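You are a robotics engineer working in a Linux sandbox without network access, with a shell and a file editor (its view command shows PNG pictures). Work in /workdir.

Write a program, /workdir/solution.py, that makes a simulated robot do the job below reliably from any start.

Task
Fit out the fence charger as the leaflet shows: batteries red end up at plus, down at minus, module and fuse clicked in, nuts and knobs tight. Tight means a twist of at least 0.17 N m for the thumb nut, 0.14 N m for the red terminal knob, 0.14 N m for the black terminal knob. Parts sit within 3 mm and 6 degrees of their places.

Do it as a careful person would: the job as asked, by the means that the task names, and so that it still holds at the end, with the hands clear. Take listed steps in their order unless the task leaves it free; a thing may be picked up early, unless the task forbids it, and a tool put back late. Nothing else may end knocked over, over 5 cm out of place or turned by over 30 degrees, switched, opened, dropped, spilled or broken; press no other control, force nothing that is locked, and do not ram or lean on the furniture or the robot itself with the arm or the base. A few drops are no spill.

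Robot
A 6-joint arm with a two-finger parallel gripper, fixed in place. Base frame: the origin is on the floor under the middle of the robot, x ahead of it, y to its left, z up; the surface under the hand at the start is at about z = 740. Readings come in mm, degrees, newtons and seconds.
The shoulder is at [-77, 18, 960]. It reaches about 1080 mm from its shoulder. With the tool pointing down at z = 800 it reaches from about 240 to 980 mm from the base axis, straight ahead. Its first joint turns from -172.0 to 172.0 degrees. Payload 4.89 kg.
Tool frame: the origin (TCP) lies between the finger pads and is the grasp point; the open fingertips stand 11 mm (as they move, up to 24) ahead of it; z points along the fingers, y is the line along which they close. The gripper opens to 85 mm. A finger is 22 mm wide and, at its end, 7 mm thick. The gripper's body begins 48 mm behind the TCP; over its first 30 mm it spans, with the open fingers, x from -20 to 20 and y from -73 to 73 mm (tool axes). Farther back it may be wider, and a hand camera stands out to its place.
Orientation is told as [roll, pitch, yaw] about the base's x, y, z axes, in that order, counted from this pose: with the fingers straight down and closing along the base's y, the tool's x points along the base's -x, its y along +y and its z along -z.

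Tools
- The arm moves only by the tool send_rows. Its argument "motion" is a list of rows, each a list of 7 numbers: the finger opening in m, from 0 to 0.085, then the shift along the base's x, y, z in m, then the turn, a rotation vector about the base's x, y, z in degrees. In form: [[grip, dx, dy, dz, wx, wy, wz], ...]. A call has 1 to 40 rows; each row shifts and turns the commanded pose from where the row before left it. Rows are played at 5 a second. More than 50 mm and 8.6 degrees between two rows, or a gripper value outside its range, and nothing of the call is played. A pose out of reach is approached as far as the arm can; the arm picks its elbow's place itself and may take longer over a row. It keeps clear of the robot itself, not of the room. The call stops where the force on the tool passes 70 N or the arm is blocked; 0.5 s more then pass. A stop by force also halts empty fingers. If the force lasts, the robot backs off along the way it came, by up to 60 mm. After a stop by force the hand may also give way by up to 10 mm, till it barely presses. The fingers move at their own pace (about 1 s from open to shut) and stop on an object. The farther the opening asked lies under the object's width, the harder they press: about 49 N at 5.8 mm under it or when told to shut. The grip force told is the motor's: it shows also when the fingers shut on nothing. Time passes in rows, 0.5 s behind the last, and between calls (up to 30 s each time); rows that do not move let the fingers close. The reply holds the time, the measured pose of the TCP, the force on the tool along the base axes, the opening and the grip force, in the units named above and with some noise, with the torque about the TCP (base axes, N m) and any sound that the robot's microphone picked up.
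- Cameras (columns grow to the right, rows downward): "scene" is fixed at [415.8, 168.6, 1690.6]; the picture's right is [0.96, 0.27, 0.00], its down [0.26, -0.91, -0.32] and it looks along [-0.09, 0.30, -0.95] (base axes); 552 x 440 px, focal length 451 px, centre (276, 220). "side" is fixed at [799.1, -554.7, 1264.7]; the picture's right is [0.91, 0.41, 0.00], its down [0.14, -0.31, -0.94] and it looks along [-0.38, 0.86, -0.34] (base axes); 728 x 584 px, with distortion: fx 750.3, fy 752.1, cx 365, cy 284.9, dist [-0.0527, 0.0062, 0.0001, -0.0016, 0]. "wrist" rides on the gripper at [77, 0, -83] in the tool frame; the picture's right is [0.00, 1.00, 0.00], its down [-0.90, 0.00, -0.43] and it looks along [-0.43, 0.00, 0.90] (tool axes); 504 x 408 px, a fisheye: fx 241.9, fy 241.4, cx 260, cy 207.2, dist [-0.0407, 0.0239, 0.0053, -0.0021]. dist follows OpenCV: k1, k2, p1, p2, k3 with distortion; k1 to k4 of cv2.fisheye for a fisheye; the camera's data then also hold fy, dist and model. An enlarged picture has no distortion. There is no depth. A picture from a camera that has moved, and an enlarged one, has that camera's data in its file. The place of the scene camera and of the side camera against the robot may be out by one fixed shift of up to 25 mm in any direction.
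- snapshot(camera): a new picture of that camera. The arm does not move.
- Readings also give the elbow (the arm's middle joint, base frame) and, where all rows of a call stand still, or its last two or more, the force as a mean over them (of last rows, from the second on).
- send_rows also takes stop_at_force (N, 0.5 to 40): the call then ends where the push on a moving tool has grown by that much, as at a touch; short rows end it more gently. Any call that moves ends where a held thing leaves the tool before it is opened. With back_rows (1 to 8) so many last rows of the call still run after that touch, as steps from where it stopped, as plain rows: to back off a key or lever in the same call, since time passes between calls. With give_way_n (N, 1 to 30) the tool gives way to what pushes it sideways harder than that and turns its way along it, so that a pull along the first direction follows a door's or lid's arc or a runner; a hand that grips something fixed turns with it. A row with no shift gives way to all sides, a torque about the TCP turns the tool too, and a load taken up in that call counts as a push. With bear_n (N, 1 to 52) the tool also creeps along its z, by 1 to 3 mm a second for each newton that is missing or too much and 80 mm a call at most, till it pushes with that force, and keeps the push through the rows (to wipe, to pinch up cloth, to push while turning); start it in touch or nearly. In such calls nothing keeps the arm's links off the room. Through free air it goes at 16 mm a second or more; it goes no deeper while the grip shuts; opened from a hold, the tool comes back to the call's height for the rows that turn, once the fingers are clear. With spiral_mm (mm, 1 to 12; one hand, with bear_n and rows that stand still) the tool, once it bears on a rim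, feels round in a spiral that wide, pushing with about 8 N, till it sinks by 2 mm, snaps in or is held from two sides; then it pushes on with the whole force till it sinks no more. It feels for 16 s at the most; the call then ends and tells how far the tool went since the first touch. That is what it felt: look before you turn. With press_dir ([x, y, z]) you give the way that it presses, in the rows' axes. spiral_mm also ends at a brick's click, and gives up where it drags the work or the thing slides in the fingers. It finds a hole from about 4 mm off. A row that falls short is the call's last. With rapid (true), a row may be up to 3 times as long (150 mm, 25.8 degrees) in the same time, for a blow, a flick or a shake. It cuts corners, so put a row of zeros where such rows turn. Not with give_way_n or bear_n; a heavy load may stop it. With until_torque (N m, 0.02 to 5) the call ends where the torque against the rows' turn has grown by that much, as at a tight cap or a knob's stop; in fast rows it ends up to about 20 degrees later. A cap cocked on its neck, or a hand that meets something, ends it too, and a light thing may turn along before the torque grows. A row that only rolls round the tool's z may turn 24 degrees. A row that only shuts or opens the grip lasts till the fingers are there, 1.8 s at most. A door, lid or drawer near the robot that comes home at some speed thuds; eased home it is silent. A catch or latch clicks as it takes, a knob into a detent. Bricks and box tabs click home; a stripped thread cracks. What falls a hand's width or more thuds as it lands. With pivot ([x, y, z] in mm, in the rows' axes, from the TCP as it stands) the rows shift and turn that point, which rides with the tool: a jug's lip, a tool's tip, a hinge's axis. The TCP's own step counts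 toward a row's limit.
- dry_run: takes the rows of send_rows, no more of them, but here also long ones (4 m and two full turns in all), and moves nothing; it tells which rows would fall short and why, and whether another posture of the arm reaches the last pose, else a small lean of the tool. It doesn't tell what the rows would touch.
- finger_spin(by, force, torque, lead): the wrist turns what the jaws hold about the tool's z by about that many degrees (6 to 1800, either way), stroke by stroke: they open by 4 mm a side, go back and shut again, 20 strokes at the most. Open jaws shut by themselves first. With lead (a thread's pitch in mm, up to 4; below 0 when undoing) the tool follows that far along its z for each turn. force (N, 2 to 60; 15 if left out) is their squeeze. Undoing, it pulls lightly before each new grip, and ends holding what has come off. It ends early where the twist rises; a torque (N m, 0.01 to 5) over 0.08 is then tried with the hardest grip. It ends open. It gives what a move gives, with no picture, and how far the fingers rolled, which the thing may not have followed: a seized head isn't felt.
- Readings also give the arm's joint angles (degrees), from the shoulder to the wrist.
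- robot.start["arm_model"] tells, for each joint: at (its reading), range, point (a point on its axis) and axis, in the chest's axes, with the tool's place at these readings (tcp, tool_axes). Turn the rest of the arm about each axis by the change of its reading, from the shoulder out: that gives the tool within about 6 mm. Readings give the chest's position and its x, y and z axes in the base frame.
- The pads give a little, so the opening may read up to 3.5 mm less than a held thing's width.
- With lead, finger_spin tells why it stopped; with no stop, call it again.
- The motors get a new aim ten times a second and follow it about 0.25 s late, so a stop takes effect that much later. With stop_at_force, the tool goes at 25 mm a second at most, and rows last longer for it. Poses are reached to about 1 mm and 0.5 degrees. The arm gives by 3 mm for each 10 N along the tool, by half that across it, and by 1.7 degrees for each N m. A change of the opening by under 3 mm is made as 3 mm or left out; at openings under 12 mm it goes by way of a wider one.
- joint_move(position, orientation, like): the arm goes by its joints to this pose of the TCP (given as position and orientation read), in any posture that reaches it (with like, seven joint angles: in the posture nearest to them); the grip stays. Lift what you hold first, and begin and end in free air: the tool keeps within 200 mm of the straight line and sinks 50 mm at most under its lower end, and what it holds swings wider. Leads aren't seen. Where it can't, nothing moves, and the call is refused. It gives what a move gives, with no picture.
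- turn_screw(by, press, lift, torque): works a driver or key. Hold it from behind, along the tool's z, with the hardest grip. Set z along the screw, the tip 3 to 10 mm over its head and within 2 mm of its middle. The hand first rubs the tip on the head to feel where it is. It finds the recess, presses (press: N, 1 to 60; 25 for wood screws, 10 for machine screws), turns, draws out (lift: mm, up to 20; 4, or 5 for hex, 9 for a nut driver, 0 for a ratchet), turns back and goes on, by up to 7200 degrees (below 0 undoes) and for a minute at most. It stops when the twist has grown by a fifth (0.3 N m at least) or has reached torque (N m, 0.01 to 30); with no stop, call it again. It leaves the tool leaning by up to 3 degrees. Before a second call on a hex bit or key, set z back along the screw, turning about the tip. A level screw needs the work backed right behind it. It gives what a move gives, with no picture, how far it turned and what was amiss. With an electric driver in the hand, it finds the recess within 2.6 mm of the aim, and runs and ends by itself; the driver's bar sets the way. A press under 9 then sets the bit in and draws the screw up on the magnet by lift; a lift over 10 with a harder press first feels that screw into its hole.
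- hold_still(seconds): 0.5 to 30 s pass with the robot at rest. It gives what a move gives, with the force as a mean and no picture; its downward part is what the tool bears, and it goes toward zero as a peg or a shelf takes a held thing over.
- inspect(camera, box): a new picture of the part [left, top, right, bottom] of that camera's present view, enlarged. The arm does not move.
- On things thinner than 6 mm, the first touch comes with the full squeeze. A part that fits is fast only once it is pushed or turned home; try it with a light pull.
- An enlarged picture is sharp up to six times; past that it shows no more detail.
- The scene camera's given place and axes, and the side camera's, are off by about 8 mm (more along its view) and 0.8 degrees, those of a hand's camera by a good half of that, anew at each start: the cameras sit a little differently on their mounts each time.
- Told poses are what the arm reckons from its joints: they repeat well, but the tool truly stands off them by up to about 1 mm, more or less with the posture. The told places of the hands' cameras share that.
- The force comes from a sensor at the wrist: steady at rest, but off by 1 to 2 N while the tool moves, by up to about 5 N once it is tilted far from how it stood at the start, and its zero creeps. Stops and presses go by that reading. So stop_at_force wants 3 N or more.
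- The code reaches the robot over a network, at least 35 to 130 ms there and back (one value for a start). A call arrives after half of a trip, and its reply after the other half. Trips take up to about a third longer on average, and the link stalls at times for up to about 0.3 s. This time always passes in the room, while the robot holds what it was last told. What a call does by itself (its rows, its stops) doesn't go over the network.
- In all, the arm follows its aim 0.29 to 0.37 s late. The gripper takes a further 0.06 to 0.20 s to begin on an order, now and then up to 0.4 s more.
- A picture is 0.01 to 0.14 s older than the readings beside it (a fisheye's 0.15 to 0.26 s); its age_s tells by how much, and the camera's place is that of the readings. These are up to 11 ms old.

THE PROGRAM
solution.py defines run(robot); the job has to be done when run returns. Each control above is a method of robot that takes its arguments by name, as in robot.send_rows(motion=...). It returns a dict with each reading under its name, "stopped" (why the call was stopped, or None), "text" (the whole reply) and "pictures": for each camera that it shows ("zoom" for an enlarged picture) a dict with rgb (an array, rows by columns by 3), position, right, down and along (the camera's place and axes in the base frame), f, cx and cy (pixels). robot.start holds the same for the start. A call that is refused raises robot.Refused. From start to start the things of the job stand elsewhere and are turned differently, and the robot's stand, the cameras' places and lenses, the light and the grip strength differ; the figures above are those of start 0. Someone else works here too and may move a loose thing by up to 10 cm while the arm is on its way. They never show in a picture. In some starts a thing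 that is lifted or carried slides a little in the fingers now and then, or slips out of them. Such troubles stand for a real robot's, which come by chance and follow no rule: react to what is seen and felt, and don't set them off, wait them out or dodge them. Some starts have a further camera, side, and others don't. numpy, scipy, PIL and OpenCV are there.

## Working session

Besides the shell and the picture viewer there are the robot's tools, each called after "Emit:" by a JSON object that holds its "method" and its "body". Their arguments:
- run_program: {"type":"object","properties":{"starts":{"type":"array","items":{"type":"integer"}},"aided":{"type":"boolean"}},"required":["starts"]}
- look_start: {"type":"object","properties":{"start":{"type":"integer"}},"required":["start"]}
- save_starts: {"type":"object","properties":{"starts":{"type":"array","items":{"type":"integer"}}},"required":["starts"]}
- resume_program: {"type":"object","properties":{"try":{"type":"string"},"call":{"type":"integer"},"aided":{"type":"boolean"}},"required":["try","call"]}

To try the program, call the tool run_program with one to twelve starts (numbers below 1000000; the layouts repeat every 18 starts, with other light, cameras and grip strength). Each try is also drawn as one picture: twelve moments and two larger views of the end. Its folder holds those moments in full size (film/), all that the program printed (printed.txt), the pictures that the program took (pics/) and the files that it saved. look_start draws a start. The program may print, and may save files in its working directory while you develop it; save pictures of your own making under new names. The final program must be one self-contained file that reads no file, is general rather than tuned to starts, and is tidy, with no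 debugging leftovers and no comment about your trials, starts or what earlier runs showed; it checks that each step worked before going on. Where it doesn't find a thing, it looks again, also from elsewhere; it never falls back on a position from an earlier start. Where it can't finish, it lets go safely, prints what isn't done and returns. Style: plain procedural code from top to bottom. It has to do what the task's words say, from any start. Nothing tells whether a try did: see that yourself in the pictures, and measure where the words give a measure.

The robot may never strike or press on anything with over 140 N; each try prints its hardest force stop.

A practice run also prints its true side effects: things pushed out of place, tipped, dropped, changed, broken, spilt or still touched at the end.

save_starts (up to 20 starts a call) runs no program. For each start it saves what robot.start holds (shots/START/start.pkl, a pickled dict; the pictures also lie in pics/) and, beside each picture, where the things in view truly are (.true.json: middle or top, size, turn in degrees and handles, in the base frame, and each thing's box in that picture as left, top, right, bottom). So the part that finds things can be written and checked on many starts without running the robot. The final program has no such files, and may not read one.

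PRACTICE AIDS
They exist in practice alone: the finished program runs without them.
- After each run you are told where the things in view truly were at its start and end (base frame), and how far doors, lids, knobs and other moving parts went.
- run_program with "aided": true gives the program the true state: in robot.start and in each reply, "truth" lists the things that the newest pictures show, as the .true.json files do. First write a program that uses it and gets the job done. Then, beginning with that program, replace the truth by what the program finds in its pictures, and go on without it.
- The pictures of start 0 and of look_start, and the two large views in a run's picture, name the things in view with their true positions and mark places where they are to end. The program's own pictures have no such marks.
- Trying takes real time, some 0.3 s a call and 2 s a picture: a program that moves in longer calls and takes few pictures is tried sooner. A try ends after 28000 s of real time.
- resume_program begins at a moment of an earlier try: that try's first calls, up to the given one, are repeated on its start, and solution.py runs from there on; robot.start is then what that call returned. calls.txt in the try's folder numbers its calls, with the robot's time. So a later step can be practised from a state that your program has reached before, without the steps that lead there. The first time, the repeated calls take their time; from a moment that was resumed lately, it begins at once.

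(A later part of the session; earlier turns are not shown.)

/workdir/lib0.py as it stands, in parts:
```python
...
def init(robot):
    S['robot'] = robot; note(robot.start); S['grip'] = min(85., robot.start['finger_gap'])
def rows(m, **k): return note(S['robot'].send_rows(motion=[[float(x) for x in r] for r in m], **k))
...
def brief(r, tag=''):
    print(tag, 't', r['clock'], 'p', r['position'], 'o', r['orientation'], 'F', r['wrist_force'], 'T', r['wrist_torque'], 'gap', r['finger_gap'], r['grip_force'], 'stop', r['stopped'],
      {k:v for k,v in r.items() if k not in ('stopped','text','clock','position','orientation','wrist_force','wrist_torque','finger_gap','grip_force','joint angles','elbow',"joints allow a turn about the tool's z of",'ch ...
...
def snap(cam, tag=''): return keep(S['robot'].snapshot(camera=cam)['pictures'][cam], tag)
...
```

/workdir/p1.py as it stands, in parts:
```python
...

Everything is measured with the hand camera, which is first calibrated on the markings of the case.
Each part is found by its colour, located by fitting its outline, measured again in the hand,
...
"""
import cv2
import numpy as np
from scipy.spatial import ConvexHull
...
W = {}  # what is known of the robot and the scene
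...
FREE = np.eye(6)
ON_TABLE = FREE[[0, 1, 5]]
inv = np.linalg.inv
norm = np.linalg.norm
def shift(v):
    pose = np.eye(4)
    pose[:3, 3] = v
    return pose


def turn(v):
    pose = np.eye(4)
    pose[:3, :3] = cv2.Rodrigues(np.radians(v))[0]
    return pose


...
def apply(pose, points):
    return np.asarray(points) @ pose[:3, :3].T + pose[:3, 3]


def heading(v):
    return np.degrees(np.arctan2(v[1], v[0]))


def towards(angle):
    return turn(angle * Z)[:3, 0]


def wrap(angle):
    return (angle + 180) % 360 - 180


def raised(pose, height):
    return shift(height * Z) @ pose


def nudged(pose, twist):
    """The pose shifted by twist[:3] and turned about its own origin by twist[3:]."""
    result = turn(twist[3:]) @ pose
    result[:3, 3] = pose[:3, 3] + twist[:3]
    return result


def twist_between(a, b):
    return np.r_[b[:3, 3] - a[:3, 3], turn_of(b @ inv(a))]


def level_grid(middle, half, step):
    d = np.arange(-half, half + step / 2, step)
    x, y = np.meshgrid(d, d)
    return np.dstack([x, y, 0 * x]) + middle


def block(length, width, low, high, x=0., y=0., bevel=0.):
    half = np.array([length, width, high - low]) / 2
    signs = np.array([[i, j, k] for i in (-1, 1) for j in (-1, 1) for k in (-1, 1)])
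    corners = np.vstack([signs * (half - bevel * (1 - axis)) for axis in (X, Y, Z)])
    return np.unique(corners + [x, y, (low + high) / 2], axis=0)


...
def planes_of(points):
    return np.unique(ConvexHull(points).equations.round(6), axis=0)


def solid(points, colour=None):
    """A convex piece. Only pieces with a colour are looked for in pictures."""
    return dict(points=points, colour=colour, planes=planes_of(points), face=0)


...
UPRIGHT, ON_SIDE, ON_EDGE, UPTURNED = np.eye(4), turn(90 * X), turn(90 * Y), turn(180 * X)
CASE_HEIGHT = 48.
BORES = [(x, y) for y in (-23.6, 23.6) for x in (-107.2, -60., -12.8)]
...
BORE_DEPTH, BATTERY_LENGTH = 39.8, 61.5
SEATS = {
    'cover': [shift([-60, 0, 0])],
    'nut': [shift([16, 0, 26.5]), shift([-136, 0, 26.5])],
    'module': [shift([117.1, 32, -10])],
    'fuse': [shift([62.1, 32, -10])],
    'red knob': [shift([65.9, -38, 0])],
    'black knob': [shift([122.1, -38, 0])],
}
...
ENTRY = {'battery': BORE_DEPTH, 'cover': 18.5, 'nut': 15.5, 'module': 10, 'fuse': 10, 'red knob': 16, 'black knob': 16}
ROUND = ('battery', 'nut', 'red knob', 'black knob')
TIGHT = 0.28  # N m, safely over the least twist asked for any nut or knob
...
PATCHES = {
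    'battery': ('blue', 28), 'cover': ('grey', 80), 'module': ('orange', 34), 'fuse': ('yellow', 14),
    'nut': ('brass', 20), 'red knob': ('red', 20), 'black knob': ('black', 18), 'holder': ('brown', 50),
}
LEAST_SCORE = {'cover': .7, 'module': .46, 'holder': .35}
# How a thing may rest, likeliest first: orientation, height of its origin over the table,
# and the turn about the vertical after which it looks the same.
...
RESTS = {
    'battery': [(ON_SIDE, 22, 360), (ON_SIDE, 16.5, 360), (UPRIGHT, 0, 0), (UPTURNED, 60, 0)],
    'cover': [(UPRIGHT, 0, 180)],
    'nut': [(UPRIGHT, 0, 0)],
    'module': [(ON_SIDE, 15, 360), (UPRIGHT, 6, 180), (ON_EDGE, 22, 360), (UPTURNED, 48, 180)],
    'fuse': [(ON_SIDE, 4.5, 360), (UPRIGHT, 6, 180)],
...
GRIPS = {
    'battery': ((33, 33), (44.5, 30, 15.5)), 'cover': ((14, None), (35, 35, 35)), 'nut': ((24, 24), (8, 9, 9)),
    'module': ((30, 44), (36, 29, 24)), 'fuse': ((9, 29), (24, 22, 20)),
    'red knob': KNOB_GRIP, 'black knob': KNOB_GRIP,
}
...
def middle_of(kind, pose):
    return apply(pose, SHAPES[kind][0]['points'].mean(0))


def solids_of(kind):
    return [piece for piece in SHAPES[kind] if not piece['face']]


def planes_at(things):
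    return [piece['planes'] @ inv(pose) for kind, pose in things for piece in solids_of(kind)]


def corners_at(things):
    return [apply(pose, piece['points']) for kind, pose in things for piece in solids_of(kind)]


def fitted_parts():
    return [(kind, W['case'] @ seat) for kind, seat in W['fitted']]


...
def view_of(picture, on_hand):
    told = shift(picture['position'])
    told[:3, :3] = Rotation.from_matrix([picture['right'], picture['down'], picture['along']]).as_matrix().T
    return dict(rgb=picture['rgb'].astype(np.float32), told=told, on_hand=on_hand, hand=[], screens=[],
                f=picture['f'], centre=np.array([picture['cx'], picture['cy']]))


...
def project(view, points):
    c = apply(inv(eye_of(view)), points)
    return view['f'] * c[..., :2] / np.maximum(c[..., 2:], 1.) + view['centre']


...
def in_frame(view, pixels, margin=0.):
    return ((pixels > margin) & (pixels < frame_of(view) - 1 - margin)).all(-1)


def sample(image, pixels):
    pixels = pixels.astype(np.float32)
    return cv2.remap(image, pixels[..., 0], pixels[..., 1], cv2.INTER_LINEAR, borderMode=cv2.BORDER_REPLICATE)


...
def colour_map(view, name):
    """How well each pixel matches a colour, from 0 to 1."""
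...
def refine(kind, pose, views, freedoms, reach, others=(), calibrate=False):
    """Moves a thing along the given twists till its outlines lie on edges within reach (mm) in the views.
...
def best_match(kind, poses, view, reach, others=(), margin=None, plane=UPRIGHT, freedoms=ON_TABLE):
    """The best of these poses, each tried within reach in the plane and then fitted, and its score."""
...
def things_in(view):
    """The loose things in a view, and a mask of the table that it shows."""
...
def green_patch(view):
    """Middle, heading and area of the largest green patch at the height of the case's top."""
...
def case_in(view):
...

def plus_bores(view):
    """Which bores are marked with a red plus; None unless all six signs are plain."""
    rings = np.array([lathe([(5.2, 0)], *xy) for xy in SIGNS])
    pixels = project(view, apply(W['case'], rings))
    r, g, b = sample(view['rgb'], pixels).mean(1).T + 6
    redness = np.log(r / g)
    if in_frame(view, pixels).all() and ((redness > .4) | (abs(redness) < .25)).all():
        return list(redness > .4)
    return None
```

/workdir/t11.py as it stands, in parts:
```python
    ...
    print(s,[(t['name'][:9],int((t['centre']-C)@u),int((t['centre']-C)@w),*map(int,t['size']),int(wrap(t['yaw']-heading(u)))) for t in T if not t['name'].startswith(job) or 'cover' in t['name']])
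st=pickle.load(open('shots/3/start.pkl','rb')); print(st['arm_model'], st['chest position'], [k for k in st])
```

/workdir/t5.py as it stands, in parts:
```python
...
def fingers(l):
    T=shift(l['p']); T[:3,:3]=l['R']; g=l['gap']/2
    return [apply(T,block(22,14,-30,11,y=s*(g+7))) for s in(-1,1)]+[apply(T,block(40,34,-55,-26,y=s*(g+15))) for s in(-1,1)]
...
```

View /workdir/v/a.png

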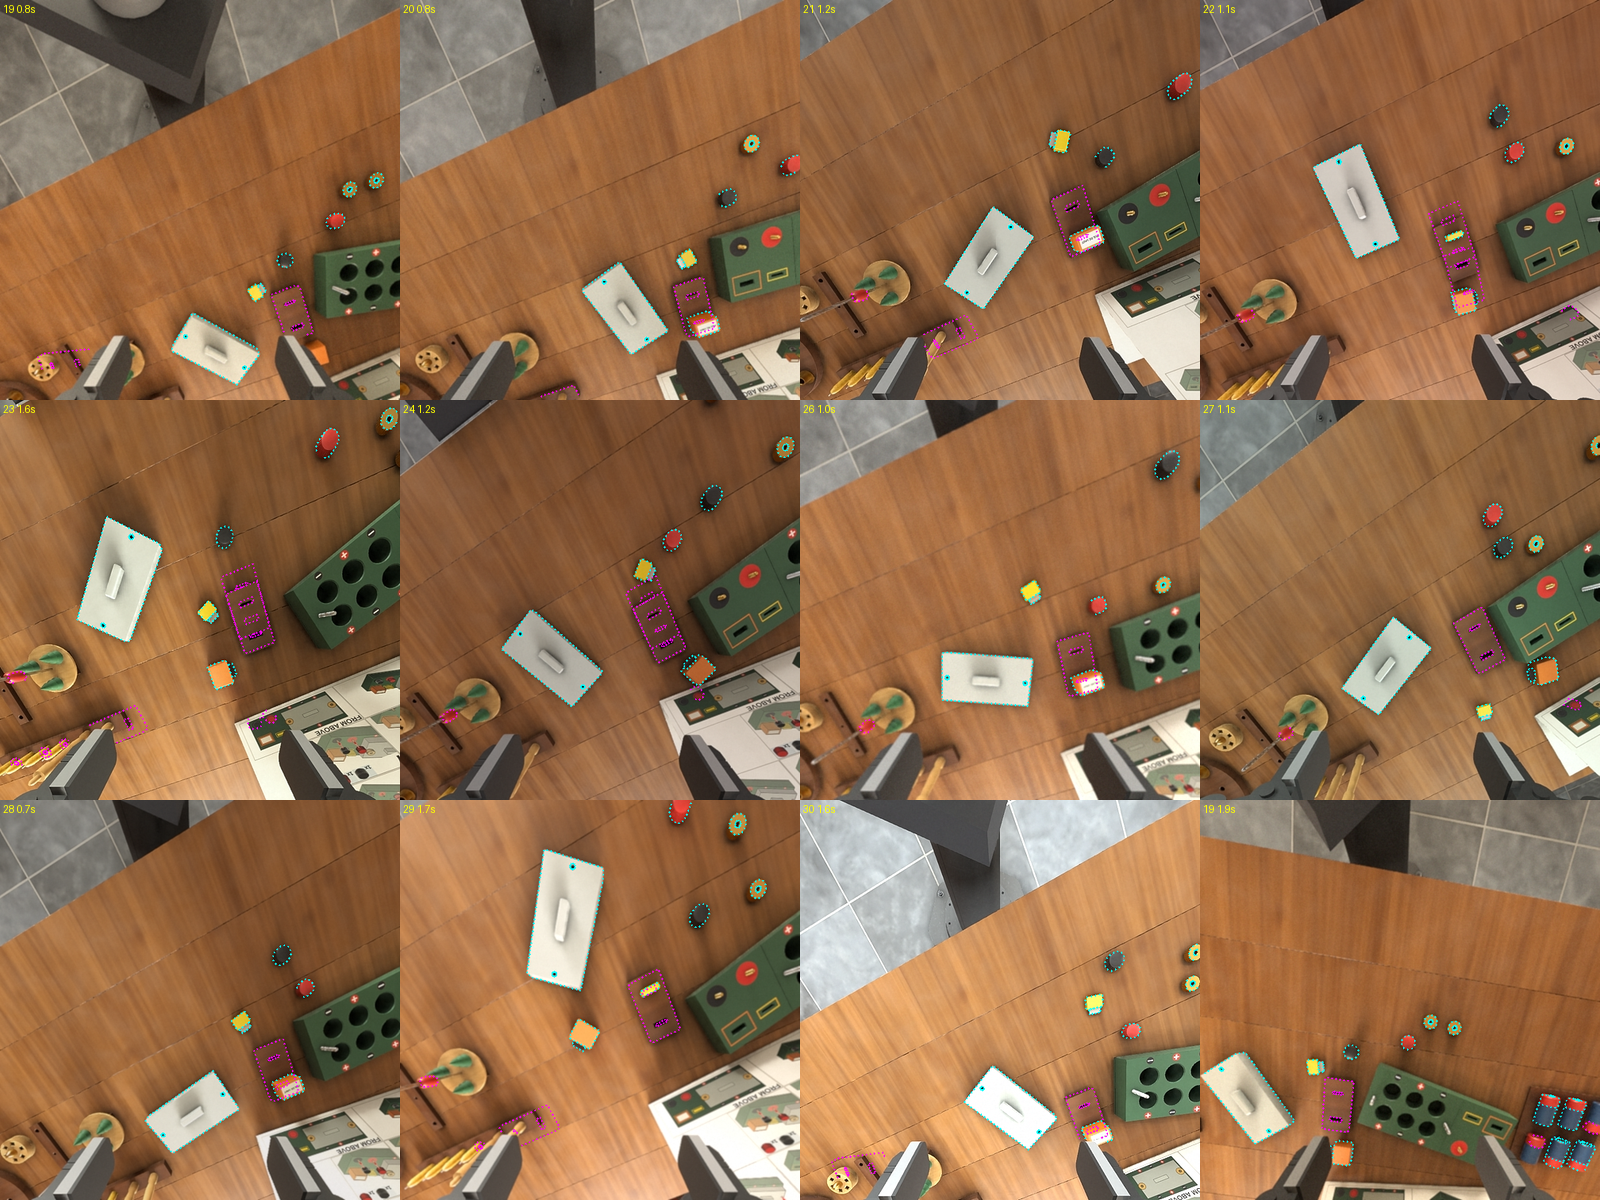

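```bash
cd /workdir && ls runs/008_start19 runs/008_start19/pics | head -30; head -5 runs/008_start19/calls.txt; grep -h "mean force" runs/007_start0/printed.txt | head -3 | cut -c1-400; grep -h "heard" runs/00*_start0/printed.txt | head -3 | cut -c1-400
cat > p2.py <<'E'


# ------------------------------------------------------------------ the hand, the arm and the room they need
# The spin is the angle of the arm's last joint; at 0 the camera is on the robot's side of the hand.

DOWN = turn(180 * Y)
GRIP_AHEAD = 18.3  # from the TCP to where the tool's axis crosses that of a gripped part
HOVER = 55.
MOST_SPIN = 163.
HAND_BALLS = np.array(
    [(0, y, z, 25) for y in (-20, 0, 20) for z in (-70, -88)] + [(0, 0, z, 46) for z in range(-125, -280, -25)]
    + [(81, 0, -97, 24), (55, 0, -105, 18)] + [(-44, y, z, 20) for y in (-10, 10) for z in (-92, -112)], float)


def tip_of(gap):
    return 57 * np.sqrt(1 - ((gap / 2 - 6.2) / 57) ** 2) - 33


@functools.lru_cache
def finger_pieces(gap):
    """Points that fill the convex pieces of both fingers, in the tool's frame."""
    half, tip = gap / 2, tip_of(gap)
    ends = [((11, half, half + 7.5, tip), (11, half, half + 7.5, tip - 6), 2),
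            ((11, half, half + 14, tip - 6), (11, half, half + 14, tip - 34), 6),
            ((13, half, half + 16, tip - 34), (21, half, half + 32, tip - 47), 3),
            ((21, half, half + 32, tip - 47), (22, 20, 73, -85), 6)]
    return [np.array([(x, side * y, z) for wide, inner, outer, z in np.linspace(near, far, count)
                      for x in np.linspace(-wide, wide, 5) for y in np.linspace(inner, outer, 3)])
            for side in (-1, 1) for near, far, count in ends]


def arm_frame(position, direction):
    """The wrist's middle, the normal of the arm's plane, and the tool's x at no spin."""
    wrist = position - 242 * direction
    reach = (wrist - W['shoulder'])[:2]
    normal = towards(heading(reach) + 90 - np.degrees(np.arcsin(134 / max(norm(reach), 135))))
    across = np.cross(normal, direction)
    return wrist, normal, across / norm(across)


def oriented(position, x, z):
    pose = shift(position)
    pose[:3, :3] = np.c_[x, np.cross(z, x), z]
    return pose


def stance(position, direction, spin):
    return oriented(position, turn(spin * direction)[:3, :3] @ arm_frame(position, direction)[2], direction)


def spin_of(tool):
    x, _, z, position = tool[:3].T
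    across = arm_frame(position, z)[2]
    return np.degrees(np.arctan2(np.cross(across, x) @ z, across @ x))


def arm_balls(tool):
    """Balls that fill the wrist and the forearm; None out of reach."""
    wrist, normal, across = arm_frame(tool[:3, 3], tool[:3, 2])
    end = wrist + 100 * across - 127 * normal
    ahead = np.cross(normal, Z)
    out, up = (end - W['shoulder']) @ ahead, end[2] - W['shoulder'][2]
    span = np.hypot(out, up)
    if not (230 < span < 803 and out > 120):
        return None
    rise = np.arctan2(up, out) + np.arccos((425 ** 2 + span ** 2 - 392 ** 2) / (850 * span))
    elbow = W['shoulder'] + 425 * (np.cos(rise) * ahead + np.sin(rise) * Z)
    middles = np.vstack([np.linspace(wrist, wrist + 120 * across, 4), np.linspace(end + 127 * normal, end, 4),
                         np.linspace(end, elbow, 8)])
    return np.c_[middles, np.full(len(middles), 50)]


def bound(pose, points, is_round=False):
    """A box, or a cylinder about z, round points given in that pose."""
    low, high = points.min(0), points.max(0)
    return inv(pose @ shift((low + high) / 2)), (high - low) / 2, is_round


def bounds_of(kind, pose):
    return [bound(pose, piece['points'], kind in ROUND or len(piece['points']) == 72) for piece in solids_of(kind)]


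def obstacles(but=None):
    """What the hand must keep clear of. Beyond both ends of the kit anything may stand."""
    things = [('case', W['case'])] + fitted_parts() + [(t['kind'], t['pose']) for t in W['things'] if t is not but]
    bounds = [b for kind, pose in things for b in bounds_of(kind, pose)] + W['felt']
    bounds.append(bound(W['leaflet'] @ turn(-20 * X), block(424, 4, 0, 284, y=1)))
    bounds.append(bound(W['leaflet'], block(424, 100, 0, 267, y=145)))
    bounds.append(bound(W['leaflet'], block(424, 50, 0, 135, y=75)))
    for end, side in zip(W['ends'], (-1, 1)):
        bounds.append(bound(W['bench'], block(400, 800, 0, 232, x=end + side * 310)))
    bounds.append(bound(raised(W['bench'], W['table'] - W['bench'][2, 3]), block(4000, 4000, -500, 0)))
    return [np.array(column) for column in zip(*bounds)]


def distances(points, bounds):
    """From each bound to each point; below 0 inside."""
    inverses, halves, is_round = bounds
    q = abs(points @ inverses[:, :3, :3].transpose(0, 2, 1) + inverses[:, None, :3, 3])
    q[is_round, :, 0], q[is_round, :, 1] = np.hypot(q[is_round, :, 0], q[is_round, :, 1]), 0
    q -= halves[:, None]
    return norm(np.maximum(q, 0), axis=2) + np.minimum(q.max(2), 0)


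def clearance(tool, gap, bounds, load=None):
    """The least distance of hand, arm and load from the bounds, up to 30."""
    arm = arm_balls(tool)
    if arm is None:
        return -99.
    balls = np.vstack([np.c_[apply(tool, HAND_BALLS[:, :3]), HAND_BALLS[:, 3]], arm])
    points = apply(tool, np.vstack(finger_pieces(round(gap)) + ([] if load is None else [load])))
    middle = points.mean(0)
    near = distances(middle[None], bounds)[:, 0] < norm(points - middle, axis=1).max() + 30
    return min((distances(balls[:, :3], bounds) - balls[:, 3]).min(),
               distances(points, [column[near] for column in bounds]).min(initial=30.))


def tightness(tool, width, opening, bounds):
    """The cost of going straight down to a pose, and of working the fingers there; endless if they do not fit."""
    if clearance(tool, width, bounds) < .7 or clearance(tool, opening, bounds) < .7:
        return np.inf
    room = min(clearance(raised(tool, height), opening, bounds) for height in (5, 18, 36, HOVER))
    return max(0., 12 / room - 2) if room > 1.2 else np.inf


def awkwardness(tool):
    """The cost of the hand's lean and spin; endless past their limits."""
    back = -tool[:3, 2]
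    lean, spin = np.degrees(np.arccos(min(back[2], 1))), abs(spin_of(tool))
    aside = abs(wrap(heading(back) - heading(W['shoulder'] - tool[:3, 3])))
    if lean > 63 or spin > MOST_SPIN or (lean > 22 and aside > 100):
        return np.inf
    return spin / 200 + lean / 45 * (aside / 60) ** 2


def cheapest(options, judge):
    """The option whose own cost and judged cost are least together, or None."""
    best = None
    for option in sorted(options, key=lambda option: option['cost']):
        if option['cost'] >= (best['cost'] if best else np.inf):
            break
        cost = option['cost'] + judge(option)
        if cost < (best['cost'] if best else np.inf):
            best = dict(option, cost=cost)
    return best


# ------------------------------------------------------------------ moving

STILL = np.zeros(6)


def note(reply):
    W['tool'] = shift(reply['position']) @ DOWN
    W['tool'][:3, :3] = Rotation.from_euler('xyz', reply['orientation'], degrees=True).as_matrix() @ DOWN[:3, :3]
    W['gap'] = reply['finger_gap']
    W['force'] = np.array(reply.get('mean force', reply['wrist_force']))
    W['twist'] = reply['wrist_torque'][2]
    W['heard'] += str(reply.get('heard', ''))
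    return reply


def send(steps, **options):
    """Plays twists as rows; gives the reason if they were stopped."""
    for first in range(0, len(steps), 40):
        rows = [[W['opening'] / 1000, *map(float, step[:3] / 1000), *map(float, step[3:])]
                for step in steps[first:first + 40]]
        stopped = note(W['robot'].send_rows(motion=rows, **options))['stopped']
        if W['held'] and ('left the tool' in (stopped or '') or W['gap'] < W['held']['width'] - 4.5):
            kind, W['held'] = W['held']['kind'], None
            raise RuntimeError(f'the {kind} slipped out of the fingers')
        if stopped:
            return stopped
    return None


def jaws(opening, pause=0):
    W['opening'] = float(np.clip(opening, 0, 85))
    send([STILL] * (1 + pause))


def steps_along(poses):
    return [twist_between(a, b) for a, b in zip(poses, poses[1:])]


def line(a, b, stride=42.):
    """Poses one row apart from a to b, between which the last joint turns evenly."""
    first, last = (np.r_[pose[:3, 3], pose[:3, 2], spin_of(pose)] for pose in (a, b))
    count = max(1, norm(last[:3] - first[:3]) / stride, norm(twist_between(a, b)[3:]) / 8.2)
    while True:
        poses = [stance(s[:3], s[3:6] / norm(s[3:6]), s[6]) for s in np.linspace(first, last, int(np.ceil(count)) + 1)]
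        widest = max(norm(step[3:]) for step in steps_along(poses))
        if widest < 8.4:
            return poses
        count = np.ceil(count) * widest / 8.2


def move(goal, stride=42., pause=0, **options):
    return send(steps_along(line(W['tool'], goal, stride)) + [STILL] * pause, **options)


def settle(goal):
    """A short free move that ends exactly at the goal."""
    for _ in range(3):
        miss = twist_between(W['tool'], goal)
        if norm(miss[:3]) < .25 and norm(miss[3:]) < .2:
            break
        if move(goal, 20., pause=1):
            raise RuntimeError('the hand met something')


def lower(depth, force=4., stride=1.5):
    """Goes straight down, but no farther than to a touch. True if there was one."""
    count = max(1, int(np.ceil(depth / stride)))
    return bool(send([np.r_[-depth / count * Z, 0, 0, 0]] * count + [STILL] * 2, stop_at_force=force))


def height_over(pose):
    return W['tool'][2, 3] - pose[2, 3]


def ease(zero):
    """Gives way to the force on the hand till the reading is back at its zero."""
    for _ in range(4):
        force, along = W['force'] - zero, W['tool'][:3, 2]
        if norm(force) < 2:
            break
        send([np.r_[.14 * (force + (force @ along) * along), 0, 0, 0], STILL, STILL])


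def load_points():
    held = W['held']
    return held and np.vstack(corners_at([(held['kind'], inv(held['hold']))]))[::3]


def travel(goal, opening=None):
    """Goes to a pose by the shortest clear way, lifting the hand and drawing it in as need be."""
    start, bounds, load = W['tool'], obstacles(), load_points()
    if opening is not None:
        W['opening'] = float(opening)
    gaps = {W['gap']} if W['held'] else {W['gap'], W['opening']}

    def room(pose):
        return min(clearance(pose, gap, bounds, load) for gap in gaps)

    def via(pose, height, inwards):
        place = pose[:3, 3] + inwards * towards(heading(W['shoulder'] - pose[:3, 3]))
        return stance(np.r_[place[:2], max(place[2], W['table'] + height)], pose[:3, 2], spin_of(pose))

    wanted = min(22., room(start) - 1, room(goal) - 1)
    ways = [[start, goal]] + [[start, via(start, height, inwards), via(goal, height, inwards), goal]
                              for height in (130, 170, 220, 290, 370) for inwards in (0, 70, 160)]
    best, best_room = None, min(wanted, 2.)
    for way in ways:
        poses = [start] + [pose for a, b in zip(way, way[1:]) if norm(twist_between(a, b)) > .01
                           for pose in line(a, b)[1:]]
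        halves = [nudged(a, step / 2) for a, step in zip(poses, steps_along(poses))]
        least = wanted
        for pose in halves + poses:
            least = min(least, room(pose))
            if least < best_room:
                break
        else:
            best, best_room = poses, least
            if least >= wanted:
                break
    if best is None:
        raise RuntimeError('there is no clear way for the hand')
    if send(steps_along(best) + [STILL] * 2):
        raise RuntimeError('the hand met something on its way')


def withdraw(height=HOVER):
    move(raised(W['tool'], height), 20., pause=2)


# ------------------------------------------------------------------ looking

def hand_view(points, least_half=42.):
    """An enlarged picture from the hand camera that takes in these points."""
    lens = W['robot'].start['pictures']['wrist'] if 'lens' not in W else W['lens']
    c = apply(inv(W['tool'] @ W['camera'] @ W['mount']), points)
    off = np.maximum(norm(c[:, :2], axis=1), 1e-6)
    pixels = [lens['cx'], lens['cy']] + c[:, :2] * (lens['f'] * np.arctan2(off, c[:, 2]) / off)[:, None]
    half = np.clip(np.ptp(pixels, axis=0).max() / 2 + 10, least_half, max(least_half, 140))
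    middle = np.clip((pixels.min(0) + pixels.max(0)) / 2, half, np.array(lens['rgb'].shape[1::-1]) - half)
    reply = W['robot'].inspect(camera='wrist', box=[int(edge) for edge in (*(middle - half), *(middle + half))])
    view = view_of(reply['pictures']['zoom'], True)
    view['hand'] = [apply(W['tool'], points) for points in finger_pieces(round(W['gap']))]
    view['screens'] = [planes_of(points) for points in view['hand']]
    return view


def look_at(target, distance, swing=0., slant=13., half=110.):
    """A view of a point, slanted from the vertical and swung round from the robot's side, or as near as can be."""
    options = []
    for farther, steeper, round_by in itertools.product((0, 50, 110), (0, 12, 25), (0, 30, -30, 60, -60)):
        facing = turn((heading(target - W['shoulder']) - 11 + swing + round_by) * Z)
        eye = target + (facing @ turn(-(slant + steeper) * Y))[:3, 2] * (distance + farther)
        tool = facing @ turn((13 - slant - steeper) * Y) @ DOWN
        tool[:3, 3] = eye - apply(tool, W['camera'][:3, 3])
        if abs(spin_of(tool)) < MOST_SPIN:
            options.append(dict(tool=tool, cost=farther / 60 + steeper / 12 + abs(round_by) / 40))
    bounds = obstacles()
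    best = cheapest(options, lambda option: 0 if clearance(option['tool'], 85, bounds) > 20 else np.inf)
    if best is None:
        return None
    travel(best['tool'], 85)
    return hand_view(target[None], half)


def set_case(pose):
    """Keeps the case's pose, and a frame under it whose y points away from the robot."""
    W['case'] = pose
    away = np.sign(pose[:3, 1] @ (pose[:3, 3] - W['shoulder']))
    return raised(pose @ turn(90 * (1 - away) * Z), -CASE_HEIGHT)


def search_places():
    reach = np.mean([norm((W['tool'][:3, 3] - W['shoulder'])[:2]), 750])
    ahead = heading(W['tool'][:3, 3] - W['shoulder'])
    return [np.r_[(W['shoulder'] + reach * towards(ahead + by))[:2], W['table']] for by in (0, -35, 35, -70, 70, -105)]


def find_case():
    """Finds the case, first roughly with the fixed camera, then with the hand camera."""
    middle, _, area = green_patch(view_of(W['robot'].snapshot(camera='scene')['pictures']['scene'], False))
    for place in [middle] * int(area > 12000) + search_places():
        for _ in range(2):
            view = look_at(place, 470, half=135)
            pose, support = case_in(view) if view else (None, 0.)
            if support > .5:
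                W['bench'] = set_case(pose)
                W['leaflet'] = W['bench'] @ shift(70 * Y)
                return
            place, _, area = green_patch(view) if view else (None, 0., 0.)
            if area < 3000:
                break
    raise RuntimeError('the case is not to be seen')


def press_point(point, most_depth):
    """Touches a point from above with the shut fingertips; gives the height at which they met something."""
    bounds = obstacles()
    options = [dict(tool=stance(point + tip_of(0) * Z, -Z, spin), cost=abs(spin - spin_of(W['tool'])) / 200)
               for spin in range(-150, 151, 15)]
    best = cheapest(options, lambda option: tightness(raised(option['tool'], 4), 0, 0, bounds))
    if best is None:
        raise RuntimeError('there is no room to press')
    travel(raised(best['tool'], 30), 0)
    settle(raised(best['tool'], 7))
    lower(7 + most_depth, stride=1.)
    return W['tool'][2, 3] - tip_of(0)


def calibrate():
    """Measures the case and the hand camera's seat from four sides and by a touch, and reads the signs."""
    for _ in range(3):
        middle = W['case'][:3, 3]
        views = [look_at(middle, *where, half=130) for where in ((340, 0, 0), (330, 95, 6), (330, -95, 6), (300, 0, 35))]
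        views = [view for view in views if view]
        pose, support = W['case'], 0.
        for reach in (9., 5., 3.):
            pose, support = refine('case', pose, views, FREE[[0, 1, 2, 5]], reach, calibrate=True)
        signs = [sign for sign in (plus_bores(view, pose) for view in views) if sign]
        if support > .7 and signs and signs.count(signs[0]) == len(signs):
            W['table'] = pose[2, 3] - CASE_HEIGHT
            W['bench'] = set_case(pose)
            W['leaflet'] = W['bench'] @ shift(70 * Y)
            find_leaflet()
            error = press_point(apply(pose, [94, -3, 0]), 6) - pose[2, 3]
            withdraw()
            print('calibrated', support, 'touch error', error)
            if abs(error) < 4:
                W['table'] += error
                W['leaflet'] = raised(W['leaflet'], error)
                W['bench'] = set_case(refine('case', raised(pose, error), views, ON_TABLE, 3., calibrate=True)[0])
                W['plus'] = signs[0]
                return
        W['mount'] = np.eye(4)
        find_case()
    raise RuntimeError('the case could not be measured')


def find_leaflet():
    """Finds the leaflet's stand; till then it is taken to be right behind the case."""
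    for swing, distance in ((0, 520), (-30, 560), (30, 560)):
        view = look_at(apply(W['bench'], 130 * Y), distance, swing, 30, 140)
        if view:
            poses = [W['bench'] @ shift(150 * Y) @ turn(yaw * Z) for yaw in np.arange(-35, 36, 2.5)]
            pose, score = best_match('leaflet', poses, view, 150, planes_at([('case', W['case'])]), 6.)
            print('leaflet', score)
            if score > .55:
                W['leaflet'] = pose
                return


def track_case(view):
    """Follows the case's small shifts; False if it is not where it was."""
    others = planes_at(fitted_parts() + ([(W['held']['kind'], W['tool'] @ inv(W['held']['hold']))] if W['held'] else []))
    pose, support = refine('case', W['case'], [view], ON_TABLE * [[.1], [.1], [.03]], 3., others)
    print('  case', twist_between(W['case'], pose).round(2), round(support, 2))
    if support > .55:
        W['case'] = pose
    return support > .55


def refind_case():
    """Looks at the case from above and finds it anew if it has been moved."""
    for swing in (0, 50, -50):
        view = look_at(W['case'][:3, 3], 380, swing, half=130)
        if view and track_case(view):
            return view
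        if view:
            poses = [W['case'] @ turn(yaw * Z) for yaw in range(-45, 46, 3)]
            pose, score = best_match('case', poses, view, 130, planes_at(fitted_parts()), 6.)
            if score > .5:
                W['case'] = pose
                return view
    raise RuntimeError('the case is not to be seen')


def place_of(thing):
    return middle_of(thing['kind'], thing['pose'])


def take_in(view):
    """Brings the list of loose things, and that of the bare spots on the table, up to date from a view."""
    found, shown = things_in(view)
    plain = cv2.erode(np.uint8(shown), np.ones((31, 31), np.uint8), borderValue=0)

    def in_plain_sight(thing):
        return sample(plain, project(view, place_of(thing))[None, None])[0, 0] > 0

    things = [dict(thing, view=view) for thing in found]
    for old in W['things']:
        same = [new for new in things if new['kind'] == old['kind'] and norm(place_of(new) - place_of(old)) < 25]
        if not in_plain_sight(old):
            things = [new for new in things if not any(new is other for other in same)] + [old]
        elif not same:
            pose, score = best_match(old['kind'], [old['pose']], view, 4)
            if score > LEAST_SCORE.get(old['kind'], .55) - .08:
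                things.append(dict(old, pose=pose, score=score, view=view))
    W['things'] = []
    for thing in sorted(things, key=lambda t: (list(PATCHES).index(t['kind']), -t['score'])):
        place = place_of(thing)
        if thing['kind'] == 'holder':
            spare = any(t['kind'] == 'holder' for t in W['things'])
        else:
            spare = any((planes @ np.r_[place, 1]).max() < 4 for t in W['things']
                        for planes in planes_at([(t['kind'], t['pose'])]))
        if not spare and norm(place - W['case'][:3, 3]) < 700:
            W['things'].append(thing)
    spots = apply(W['bench'], level_grid(-200 * Y, 320, 40).reshape(-1, 3))
    pixels = project(view, spots[:, None] + level_grid(np.zeros(3), 60, 10).reshape(-1, 3))
    bare = (sample(colour_map(view, 'wood'), pixels) > .5).mean(1) > .97
    for number in np.flatnonzero(in_frame(view, pixels).all(1)):
        W['bare'][number] = spots[number] if bare[number] else None


def along_bench(thing):
    return apply(inv(W['bench']), place_of(thing))[0]


SURVEY = [(300, -60), (0, -90), (-300, -30), (150, 110), (-150, -280), (200, -300), (480, -200), (480, 100),
          (-450, -220), (-450, 130), (-150, 130)]


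def survey(places, swing=0.):
    for x, y in places:
        view = look_at(apply(W['bench'], [x, y, 0]), 460, swing)
        if view:
            take_in(view)
    spread = [along_bench(t) for t in W['things'] if t['kind'] in ('battery', 'cover') and t['score'] > .7]
    W['ends'] = [min([W['ends'][0]] + spread), max([W['ends'][1]] + spread)]


def find(kind):
    """A loose part of this kind, confirmed by a closer look. The table is searched if none is known."""
    def merit(thing):
        outside = not W['ends'][0] - 60 < along_bench(thing) < W['ends'][1] + 60
        return thing['score'] - .3 * outside - .15 * thing.get('failures', 0) - norm(place_of(thing) - W['shoulder']) / 2e3

    for swing, place in [(0, None)] + list(itertools.product((0, 55), SURVEY)):
        if place:
            survey([place], swing)
        for _ in range(4):
            guess = max((t for t in W['things'] if t['kind'] == kind), key=merit, default=None)
            if guess is None:
                break
            view = look_at(place_of(guess), 290, swing)
            if view:
                take_in(view)
            seen = [t for t in W['things'] if t['kind'] == kind and t['view'] is view]
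            if seen:
                thing = min(seen, key=lambda t: norm(place_of(t) - place_of(guess)))
                if norm(place_of(thing) - place_of(guess)) < 60:
                    W['ends'] = [min(W['ends'][0], along_bench(thing)), max(W['ends'][1], along_bench(thing))]
                    return thing
            W['things'] = [t for t in W['things'] if t is not guess]
    raise LookupError(f'no loose {kind} is to be seen')


def height_on(kind, seat, view):
    """How far over its seat a part stands in a view; None if it is not there."""
    others = planes_at([('case', W['case'])] * (kind != 'battery') + [
        (k, pose) for k, pose in fitted_parts() if norm(pose[:3, 3] - (W['case'] @ seat)[:3, 3]) > 1])
    if kind == 'battery':
        others = others + planes_at([('case', W['case'])])
    poses = [raised(W['case'] @ seat, height) for height in np.arange(0, ENTRY[kind] + 3, 2.)]
    pose, score = best_match(kind, poses, view, 0, others, freedoms=FREE[:3] * [[.03], [.03], [1]])
    height = pose[2, 3] - poses[0][2, 3]
    print('  seen', kind, 'height', round(height, 1), 'score', round(score, 2))
    return height if score > .4 else None


# ------------------------------------------------------------------ choosing grips

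def open_seats(kind):
    if kind == 'battery':
        seats = [shift([*bore, -BORE_DEPTH]) if plus else shift([*bore, BATTERY_LENGTH - BORE_DEPTH]) @ UPTURNED
                 for bore, plus in zip(BORES, W['plus'])]
    else:
        seats = SEATS[kind]
    return [seat for seat in seats if not any(k == kind and norm(s[:2, 3] - seat[:2, 3]) < 1 for k, s in W['fitted'])]


def turns_of(kind):
    """The turns about its own axis after which a part is the same."""
    return [turn(angle * Z) for angle in range(0, 360, 15 if kind in ROUND else 180)]


def grips_on(thing):
    """The ways in which the hand can take a thing where it lies, easiest first."""
    kind, pose = thing['kind'], thing['pose']
    (thin, wide), heights = GRIPS[kind]
    axis = pose[:3, 2]
    standing = abs(axis[2]) > .7
    length = np.vstack([piece['points'] for piece in solids_of(kind)])[:, 2].max()
    leans = (0, 35, -35, 45, -45, 55, -55) if not standing else (0, 45, -45) if kind == 'battery' else (0,)
    if standing and kind in ROUND:
        closings = [(pose[:3, :3] @ towards(angle), thin, leans) for angle in range(0, 180, 15)]
    else:
        closings = [(pose[:3, 1], thin, leans), (pose[:3, 0], wide, leans), (axis, length, (0,))]
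    bounds, grips = obstacles(but=thing), []
    for (closing, width, leans), sign in itertools.product(closings, (1, -1)):
        for lean in leans if width and abs(closing[2]) < .2 else ():
            z = turn(lean * closing)[:3, :3] @ -Z
            height = length / 2 if closing is axis else heights[int(z @ axis > -.5) + int(z @ axis > .5)]
            tool = oriented(pose[:3, 3] + height * axis - GRIP_AHEAD * z, np.cross(sign * closing, z), z)
            lowest = apply(tool, finger_pieces(round(width))[0])[:, 2].min() - W['table']
            tool = raised(tool, max(0., 1.5 - lowest))
            options = [dict(tool=raised(tool, lift), opening=width + spare, width=width,
                            cost=awkwardness(tool) + lift / 3 + (16 - spare) / 8 + 2 * (closing is axis))
                       for spare in (16, 11, 8) for lift in ((0, 9) if kind == 'module' and not standing else (0,))]
            grip = cheapest(options, lambda option: tightness(option['tool'], width, option['opening'], bounds))
            if grip:
                grips.append(dict(grip, hold=inv(pose) @ grip['tool'], kind=kind, origin=pose))
    return sorted(grips, key=lambda grip: grip['cost'])


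def placing_for(grip, bounds):
    """The best open seat for a gripped part, with how far short of it the hand has to let go."""
    kind, options = grip['kind'], []
    for seat, own_turn in itertools.product(open_seats(kind), turns_of(kind)):
        tool = W['case'] @ seat @ own_turn @ grip['hold']
        cost = awkwardness(tool) + (900 - norm(tool[:3, 3] + GRIP_AHEAD * tool[:3, 2] - W['shoulder'])) / 40 * (kind == 'battery')
        for short in (10, 15, 20, 25, 29) if kind == 'battery' else (6,) if kind in ROUND else (0,):
            options.append(dict(seat=seat @ own_turn, short=short, tool=raised(tool, short), cost=cost + short / 6))
    return cheapest(options, lambda option: tightness(option['tool'], grip['width'], grip['width'] + 6, bounds))


def better_rest_for(grip, bounds):
    """A pose on a bare spot from which the gripped part will be easier to take for its seat."""
    kind, options = grip['kind'], []
    spots = [spot for spot in W['bare'].values() if spot is not None
             and np.sort(distances(spot[None] + 10 * Z, bounds)[:, 0])[1] > 65]
    top_first = open_seats(kind)[0][2, 2] > 0
    for spot in sorted(spots, key=lambda spot: norm(spot - apply(W['bench'], -170 * Y)))[:5]:
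        facing = turn((heading(W['shoulder'] - spot) + (90 if top_first else -90)) * Z)
        for (orientation, height, _), own_turn in itertools.product(RESTS[kind], turns_of(kind)):
            lying = abs(orientation[2, 2]) < .5
            if (lying == (kind in ('battery', 'module', 'fuse')) and orientation[2, 2] > -.5
                    and not (kind == 'battery' and height > 20)):
                aligned = turn((-90 - heading(orientation[:3, 2])) * Z) if lying else UPRIGHT
                pose = shift(spot + height * Z) @ facing @ aligned @ orientation @ own_turn @ shift(-20 * Z * lying)
                tool = pose @ grip['hold']
                if abs(tool[2, 1]) < .1:
                    options.append(dict(pose=pose, tool=tool, cost=awkwardness(tool)))
    return cheapest(options, lambda option: tightness(option['tool'], grip['width'], grip['width'] + 12, bounds))


def plan_for(thing):
    """A grip that takes a part straight to a seat, or else one that takes it to a better place on the table."""
    grips, bounds = grips_on(thing), obstacles(but=thing)
    plans = []
    for grip in grips:
        placing = placing_for(grip, bounds)
        if placing:
            plans.append((grip['cost'] + placing['cost'], grip))
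        if len(plans) == 3:
            break
    if plans:
        grip = min(plans, key=lambda plan: plan[0])[1]
        if grip['cost'] < grips[0]['cost'] + 4 or thing['kind'] not in ('module', 'fuse'):
            return grip, None
    for easy in grips:
        rest = better_rest_for(easy, bounds)
        if rest:
            return easy, rest['pose']
    if plans:
        return grip, None
    raise RuntimeError(f'there is no room to grip the {thing["kind"]}')


# ------------------------------------------------------------------ handling parts

def pick_up(thing, grip):
    kind = thing['kind']
    travel(raised(grip['tool'], HOVER), grip['opening'])
    view = hand_view(np.vstack(corners_at([(kind, thing['pose'])])), 55)
    others = planes_at([('case', W['case'])] + [(t['kind'], t['pose']) for t in W['things'] if t is not thing])
    pose, score = best_match(kind, [thing['pose']], view, 6, others)
    print('  close look', twist_between(thing['pose'], pose).round(1), round(score, 2))
    if score < LEAST_SCORE.get(kind, .55) - .1:
        raise RuntimeError(f'the {kind} is no longer where it was')
    if kind == 'battery':
        pose = refine(kind, pose, [view, thing['view']], FREE[[0, 1, 2, 5]], 3., others)[0]
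    thing['pose'] = pose
    tool = pose @ grip['hold']
    if tightness(tool, grip['width'], grip['opening'], obstacles(but=thing)) == np.inf and norm(tool[:3, 3] - grip['tool'][:3, 3]) > 2:
        raise RuntimeError(f'the {kind} has to be taken another way')
    settle(raised(tool, 36))
    touched = lower(32, 5., 4.)
    if not touched:
        settle(raised(tool, 4))
        touched = lower(4, 4., 1.)
    if touched and height_over(tool) > 2.5:
        for side in (-1, 1):
            tip = apply(W['tool'], [0, side * (W['gap'] / 2 + 5), tip_of(W['gap']) - 3])
            W['felt'].append(bound(shift(tip), block(3, 3, -10, 0)))
        raise RuntimeError(f'something is in the way of the fingers at the {kind}')
    if touched:
        move(raised(W['tool'], 1.5), pause=1)
    hold = inv(pose) @ W['tool']
    jaws(grip['width'] - 9, pause=2)
    print('  gripped', kind, 'gap', W['gap'], 'force', W['force'].round(1), 'touched', touched)
    if abs(W['gap'] - grip['width'] + .5) > 3.5:
        jaws(grip['opening'])
        raise RuntimeError(f'the fingers did not get hold of the {kind}')
    W['things'] = [t for t in W['things'] if t is not thing]
    W['held'] = dict(grip, hold=hold, origin=pose)
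    send([np.r_[3 * Z, 0, 0, 0]] * 3 + [np.r_[12 * Z, 0, 0, 0]] * 4)


def measure_hold():
    """Measures how the held part sits between the fingers."""
    held = W['held']
    kind, expected = held['kind'], W['tool'] @ inv(held['hold'])
    x, y, z = W['tool'][:3, :3].T
    pinch = apply(W['tool'], GRIP_AHEAD * Z)
    view = hand_view(np.vstack(corners_at([(kind, expected)])))
    none = np.zeros(3)
    freedoms = np.array([np.r_[.15 * x, none], np.r_[.15 * z, none], np.r_[.05 * y, none],
                         np.r_[.2 * np.radians(np.cross(y, expected[:3, 3] - pinch)), .2 * y], np.r_[none, .05 * z]])
    pose, support = refine(kind, expected, [view], freedoms, 2.5)
    if support < .7:
        poses = [shift(pinch) @ turn(angle * y) @ shift(-pinch) @ expected for angle in range(-40, 41, 5)]
        other = best_match(kind, poses, view, 10, plane=W['tool'] @ ON_SIDE, freedoms=freedoms)[0]
        other, other_support = refine(kind, other, [view], freedoms, 1.5)
        if other_support > support + .1:
            pose, support = other, other_support
    print('  hold', (inv(W['tool']) @ pose)[:3, 3].round(1) - inv(held['hold'])[:3, 3].round(1), (W['tool'][:3, :3].T @ twist_between(expected, pose)[3:]).round(1), round(support, 2))
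    if support > .4:
        held['hold'] = inv(pose) @ W['tool']


def let_go(spare=12):
    width, W['held'] = W['held']['width'], None
    jaws(width + spare, pause=1)


def set_down(pose):
    """Stands the held part on the table, or back where it came from."""
    kind = W['held']['kind']
    travel(raised(pose @ W['held']['hold'], HOVER))
    measure_hold()
    tool = pose @ W['held']['hold']
    settle(raised(tool, 14))
    zero = W['force']
    lower(16)
    ease(zero)
    let_go(9)
    withdraw()
    W['things'].append(dict(kind=kind, pose=pose, score=.9, view=None))


OFFSETS = [(0, 0)] + [(radius, angle) for radius, step in ((1.1, 60), (2.2, 30)) for angle in range(0, 360, step)]


def line_up():
    """Carries the held part over an open seat and measures both there; gives the placing."""
    kind = W['held']['kind']
    for _ in range(4):
        placing = placing_for(W['held'], obstacles())
        if placing is None:
            raise RuntimeError(f'the {kind} cannot reach its seat in this grip')
        seated = W['case'] @ placing['seat']
        travel(raised(seated @ W['held']['hold'], ENTRY[kind] + 45))
        around = level_grid(np.r_[seated[:2, 3], W['case'][2, 3]], 70, 140).reshape(-1, 3)
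        if not track_case(hand_view(around)):
            raise RuntimeError('the case is no longer where it was')
        before = W['held']['hold']
        measure_hold()
        change = twist_between(before, W['held']['hold'])
        if norm(change[:3]) < 5 and norm(change[3:]) < 6:
            return placing
    raise RuntimeError(f'the {kind} does not sit still in the fingers')


def feel_in(placing):
    """Lowers the held part into or onto its seat. Where it lands on the rim, it is tried round about."""
    kind, entry = W['held']['kind'], ENTRY[W['held']['kind']]
    for number, (radius, angle) in enumerate(OFFSETS):
        goal = shift(radius * towards(angle)) @ W['case'] @ placing['seat'] @ W['held']['hold']
        settle(raised(goal, entry + 3.5))
        zero = W['force']
        lower(entry + 3.5 - placing['short'], 4.5)
        left = height_over(goal)
        print('  try', number, 'in by', round(entry - left, 1), 'force', (W['force'] - zero).round(1), 'off', twist_between(goal, W['tool'])[:2].round(1), W['heard'])
        if left < entry - 1.3:
            return goal, zero
        move(raised(W['tool'], 4), pause=1)
        if number % 4 == 1:
            measure_hold()
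    withdraw(30)
    raise RuntimeError(f'the {kind} does not go onto its seat')


def push(force, zero, most_depth):
    """Pushes down step by step till something snaps in or the force is reached. True after a snap."""
    start = W['tool']
    for _ in range(16):
        if 'snap' in W['heard'] or W['force'][2] - zero[2] > force or -height_over(start) > most_depth:
            break
        send([np.r_[-1.1 * Z, 0, 0, 0]] * 2 + [STILL] * 2)
        print('    push', round(-height_over(start), 1), (W['force'] - zero).round(1), W['heard'])
    ease(zero)
    return 'snap' in W['heard']


def press_home(kind, seat, height, force):
    """Presses on a part's top with the fingertips; gives how far over its seat it then is."""
    top = np.vstack(corners_at([(kind, W['case'] @ seat)]))[:, 2].max()
    zero = W['force']
    press_point(np.r_[(W['case'] @ seat)[:2, 3], top + height], height + 4)
    push(force, zero * [1, 1, 0], height + 4)
    left = W['tool'][2, 3] - tip_of(0) - top
    withdraw()
    print('  pressed', kind, round(left, 1))
    return left


def roll(angle, step=24., **options):
    count = int(np.ceil(abs(angle) / step))
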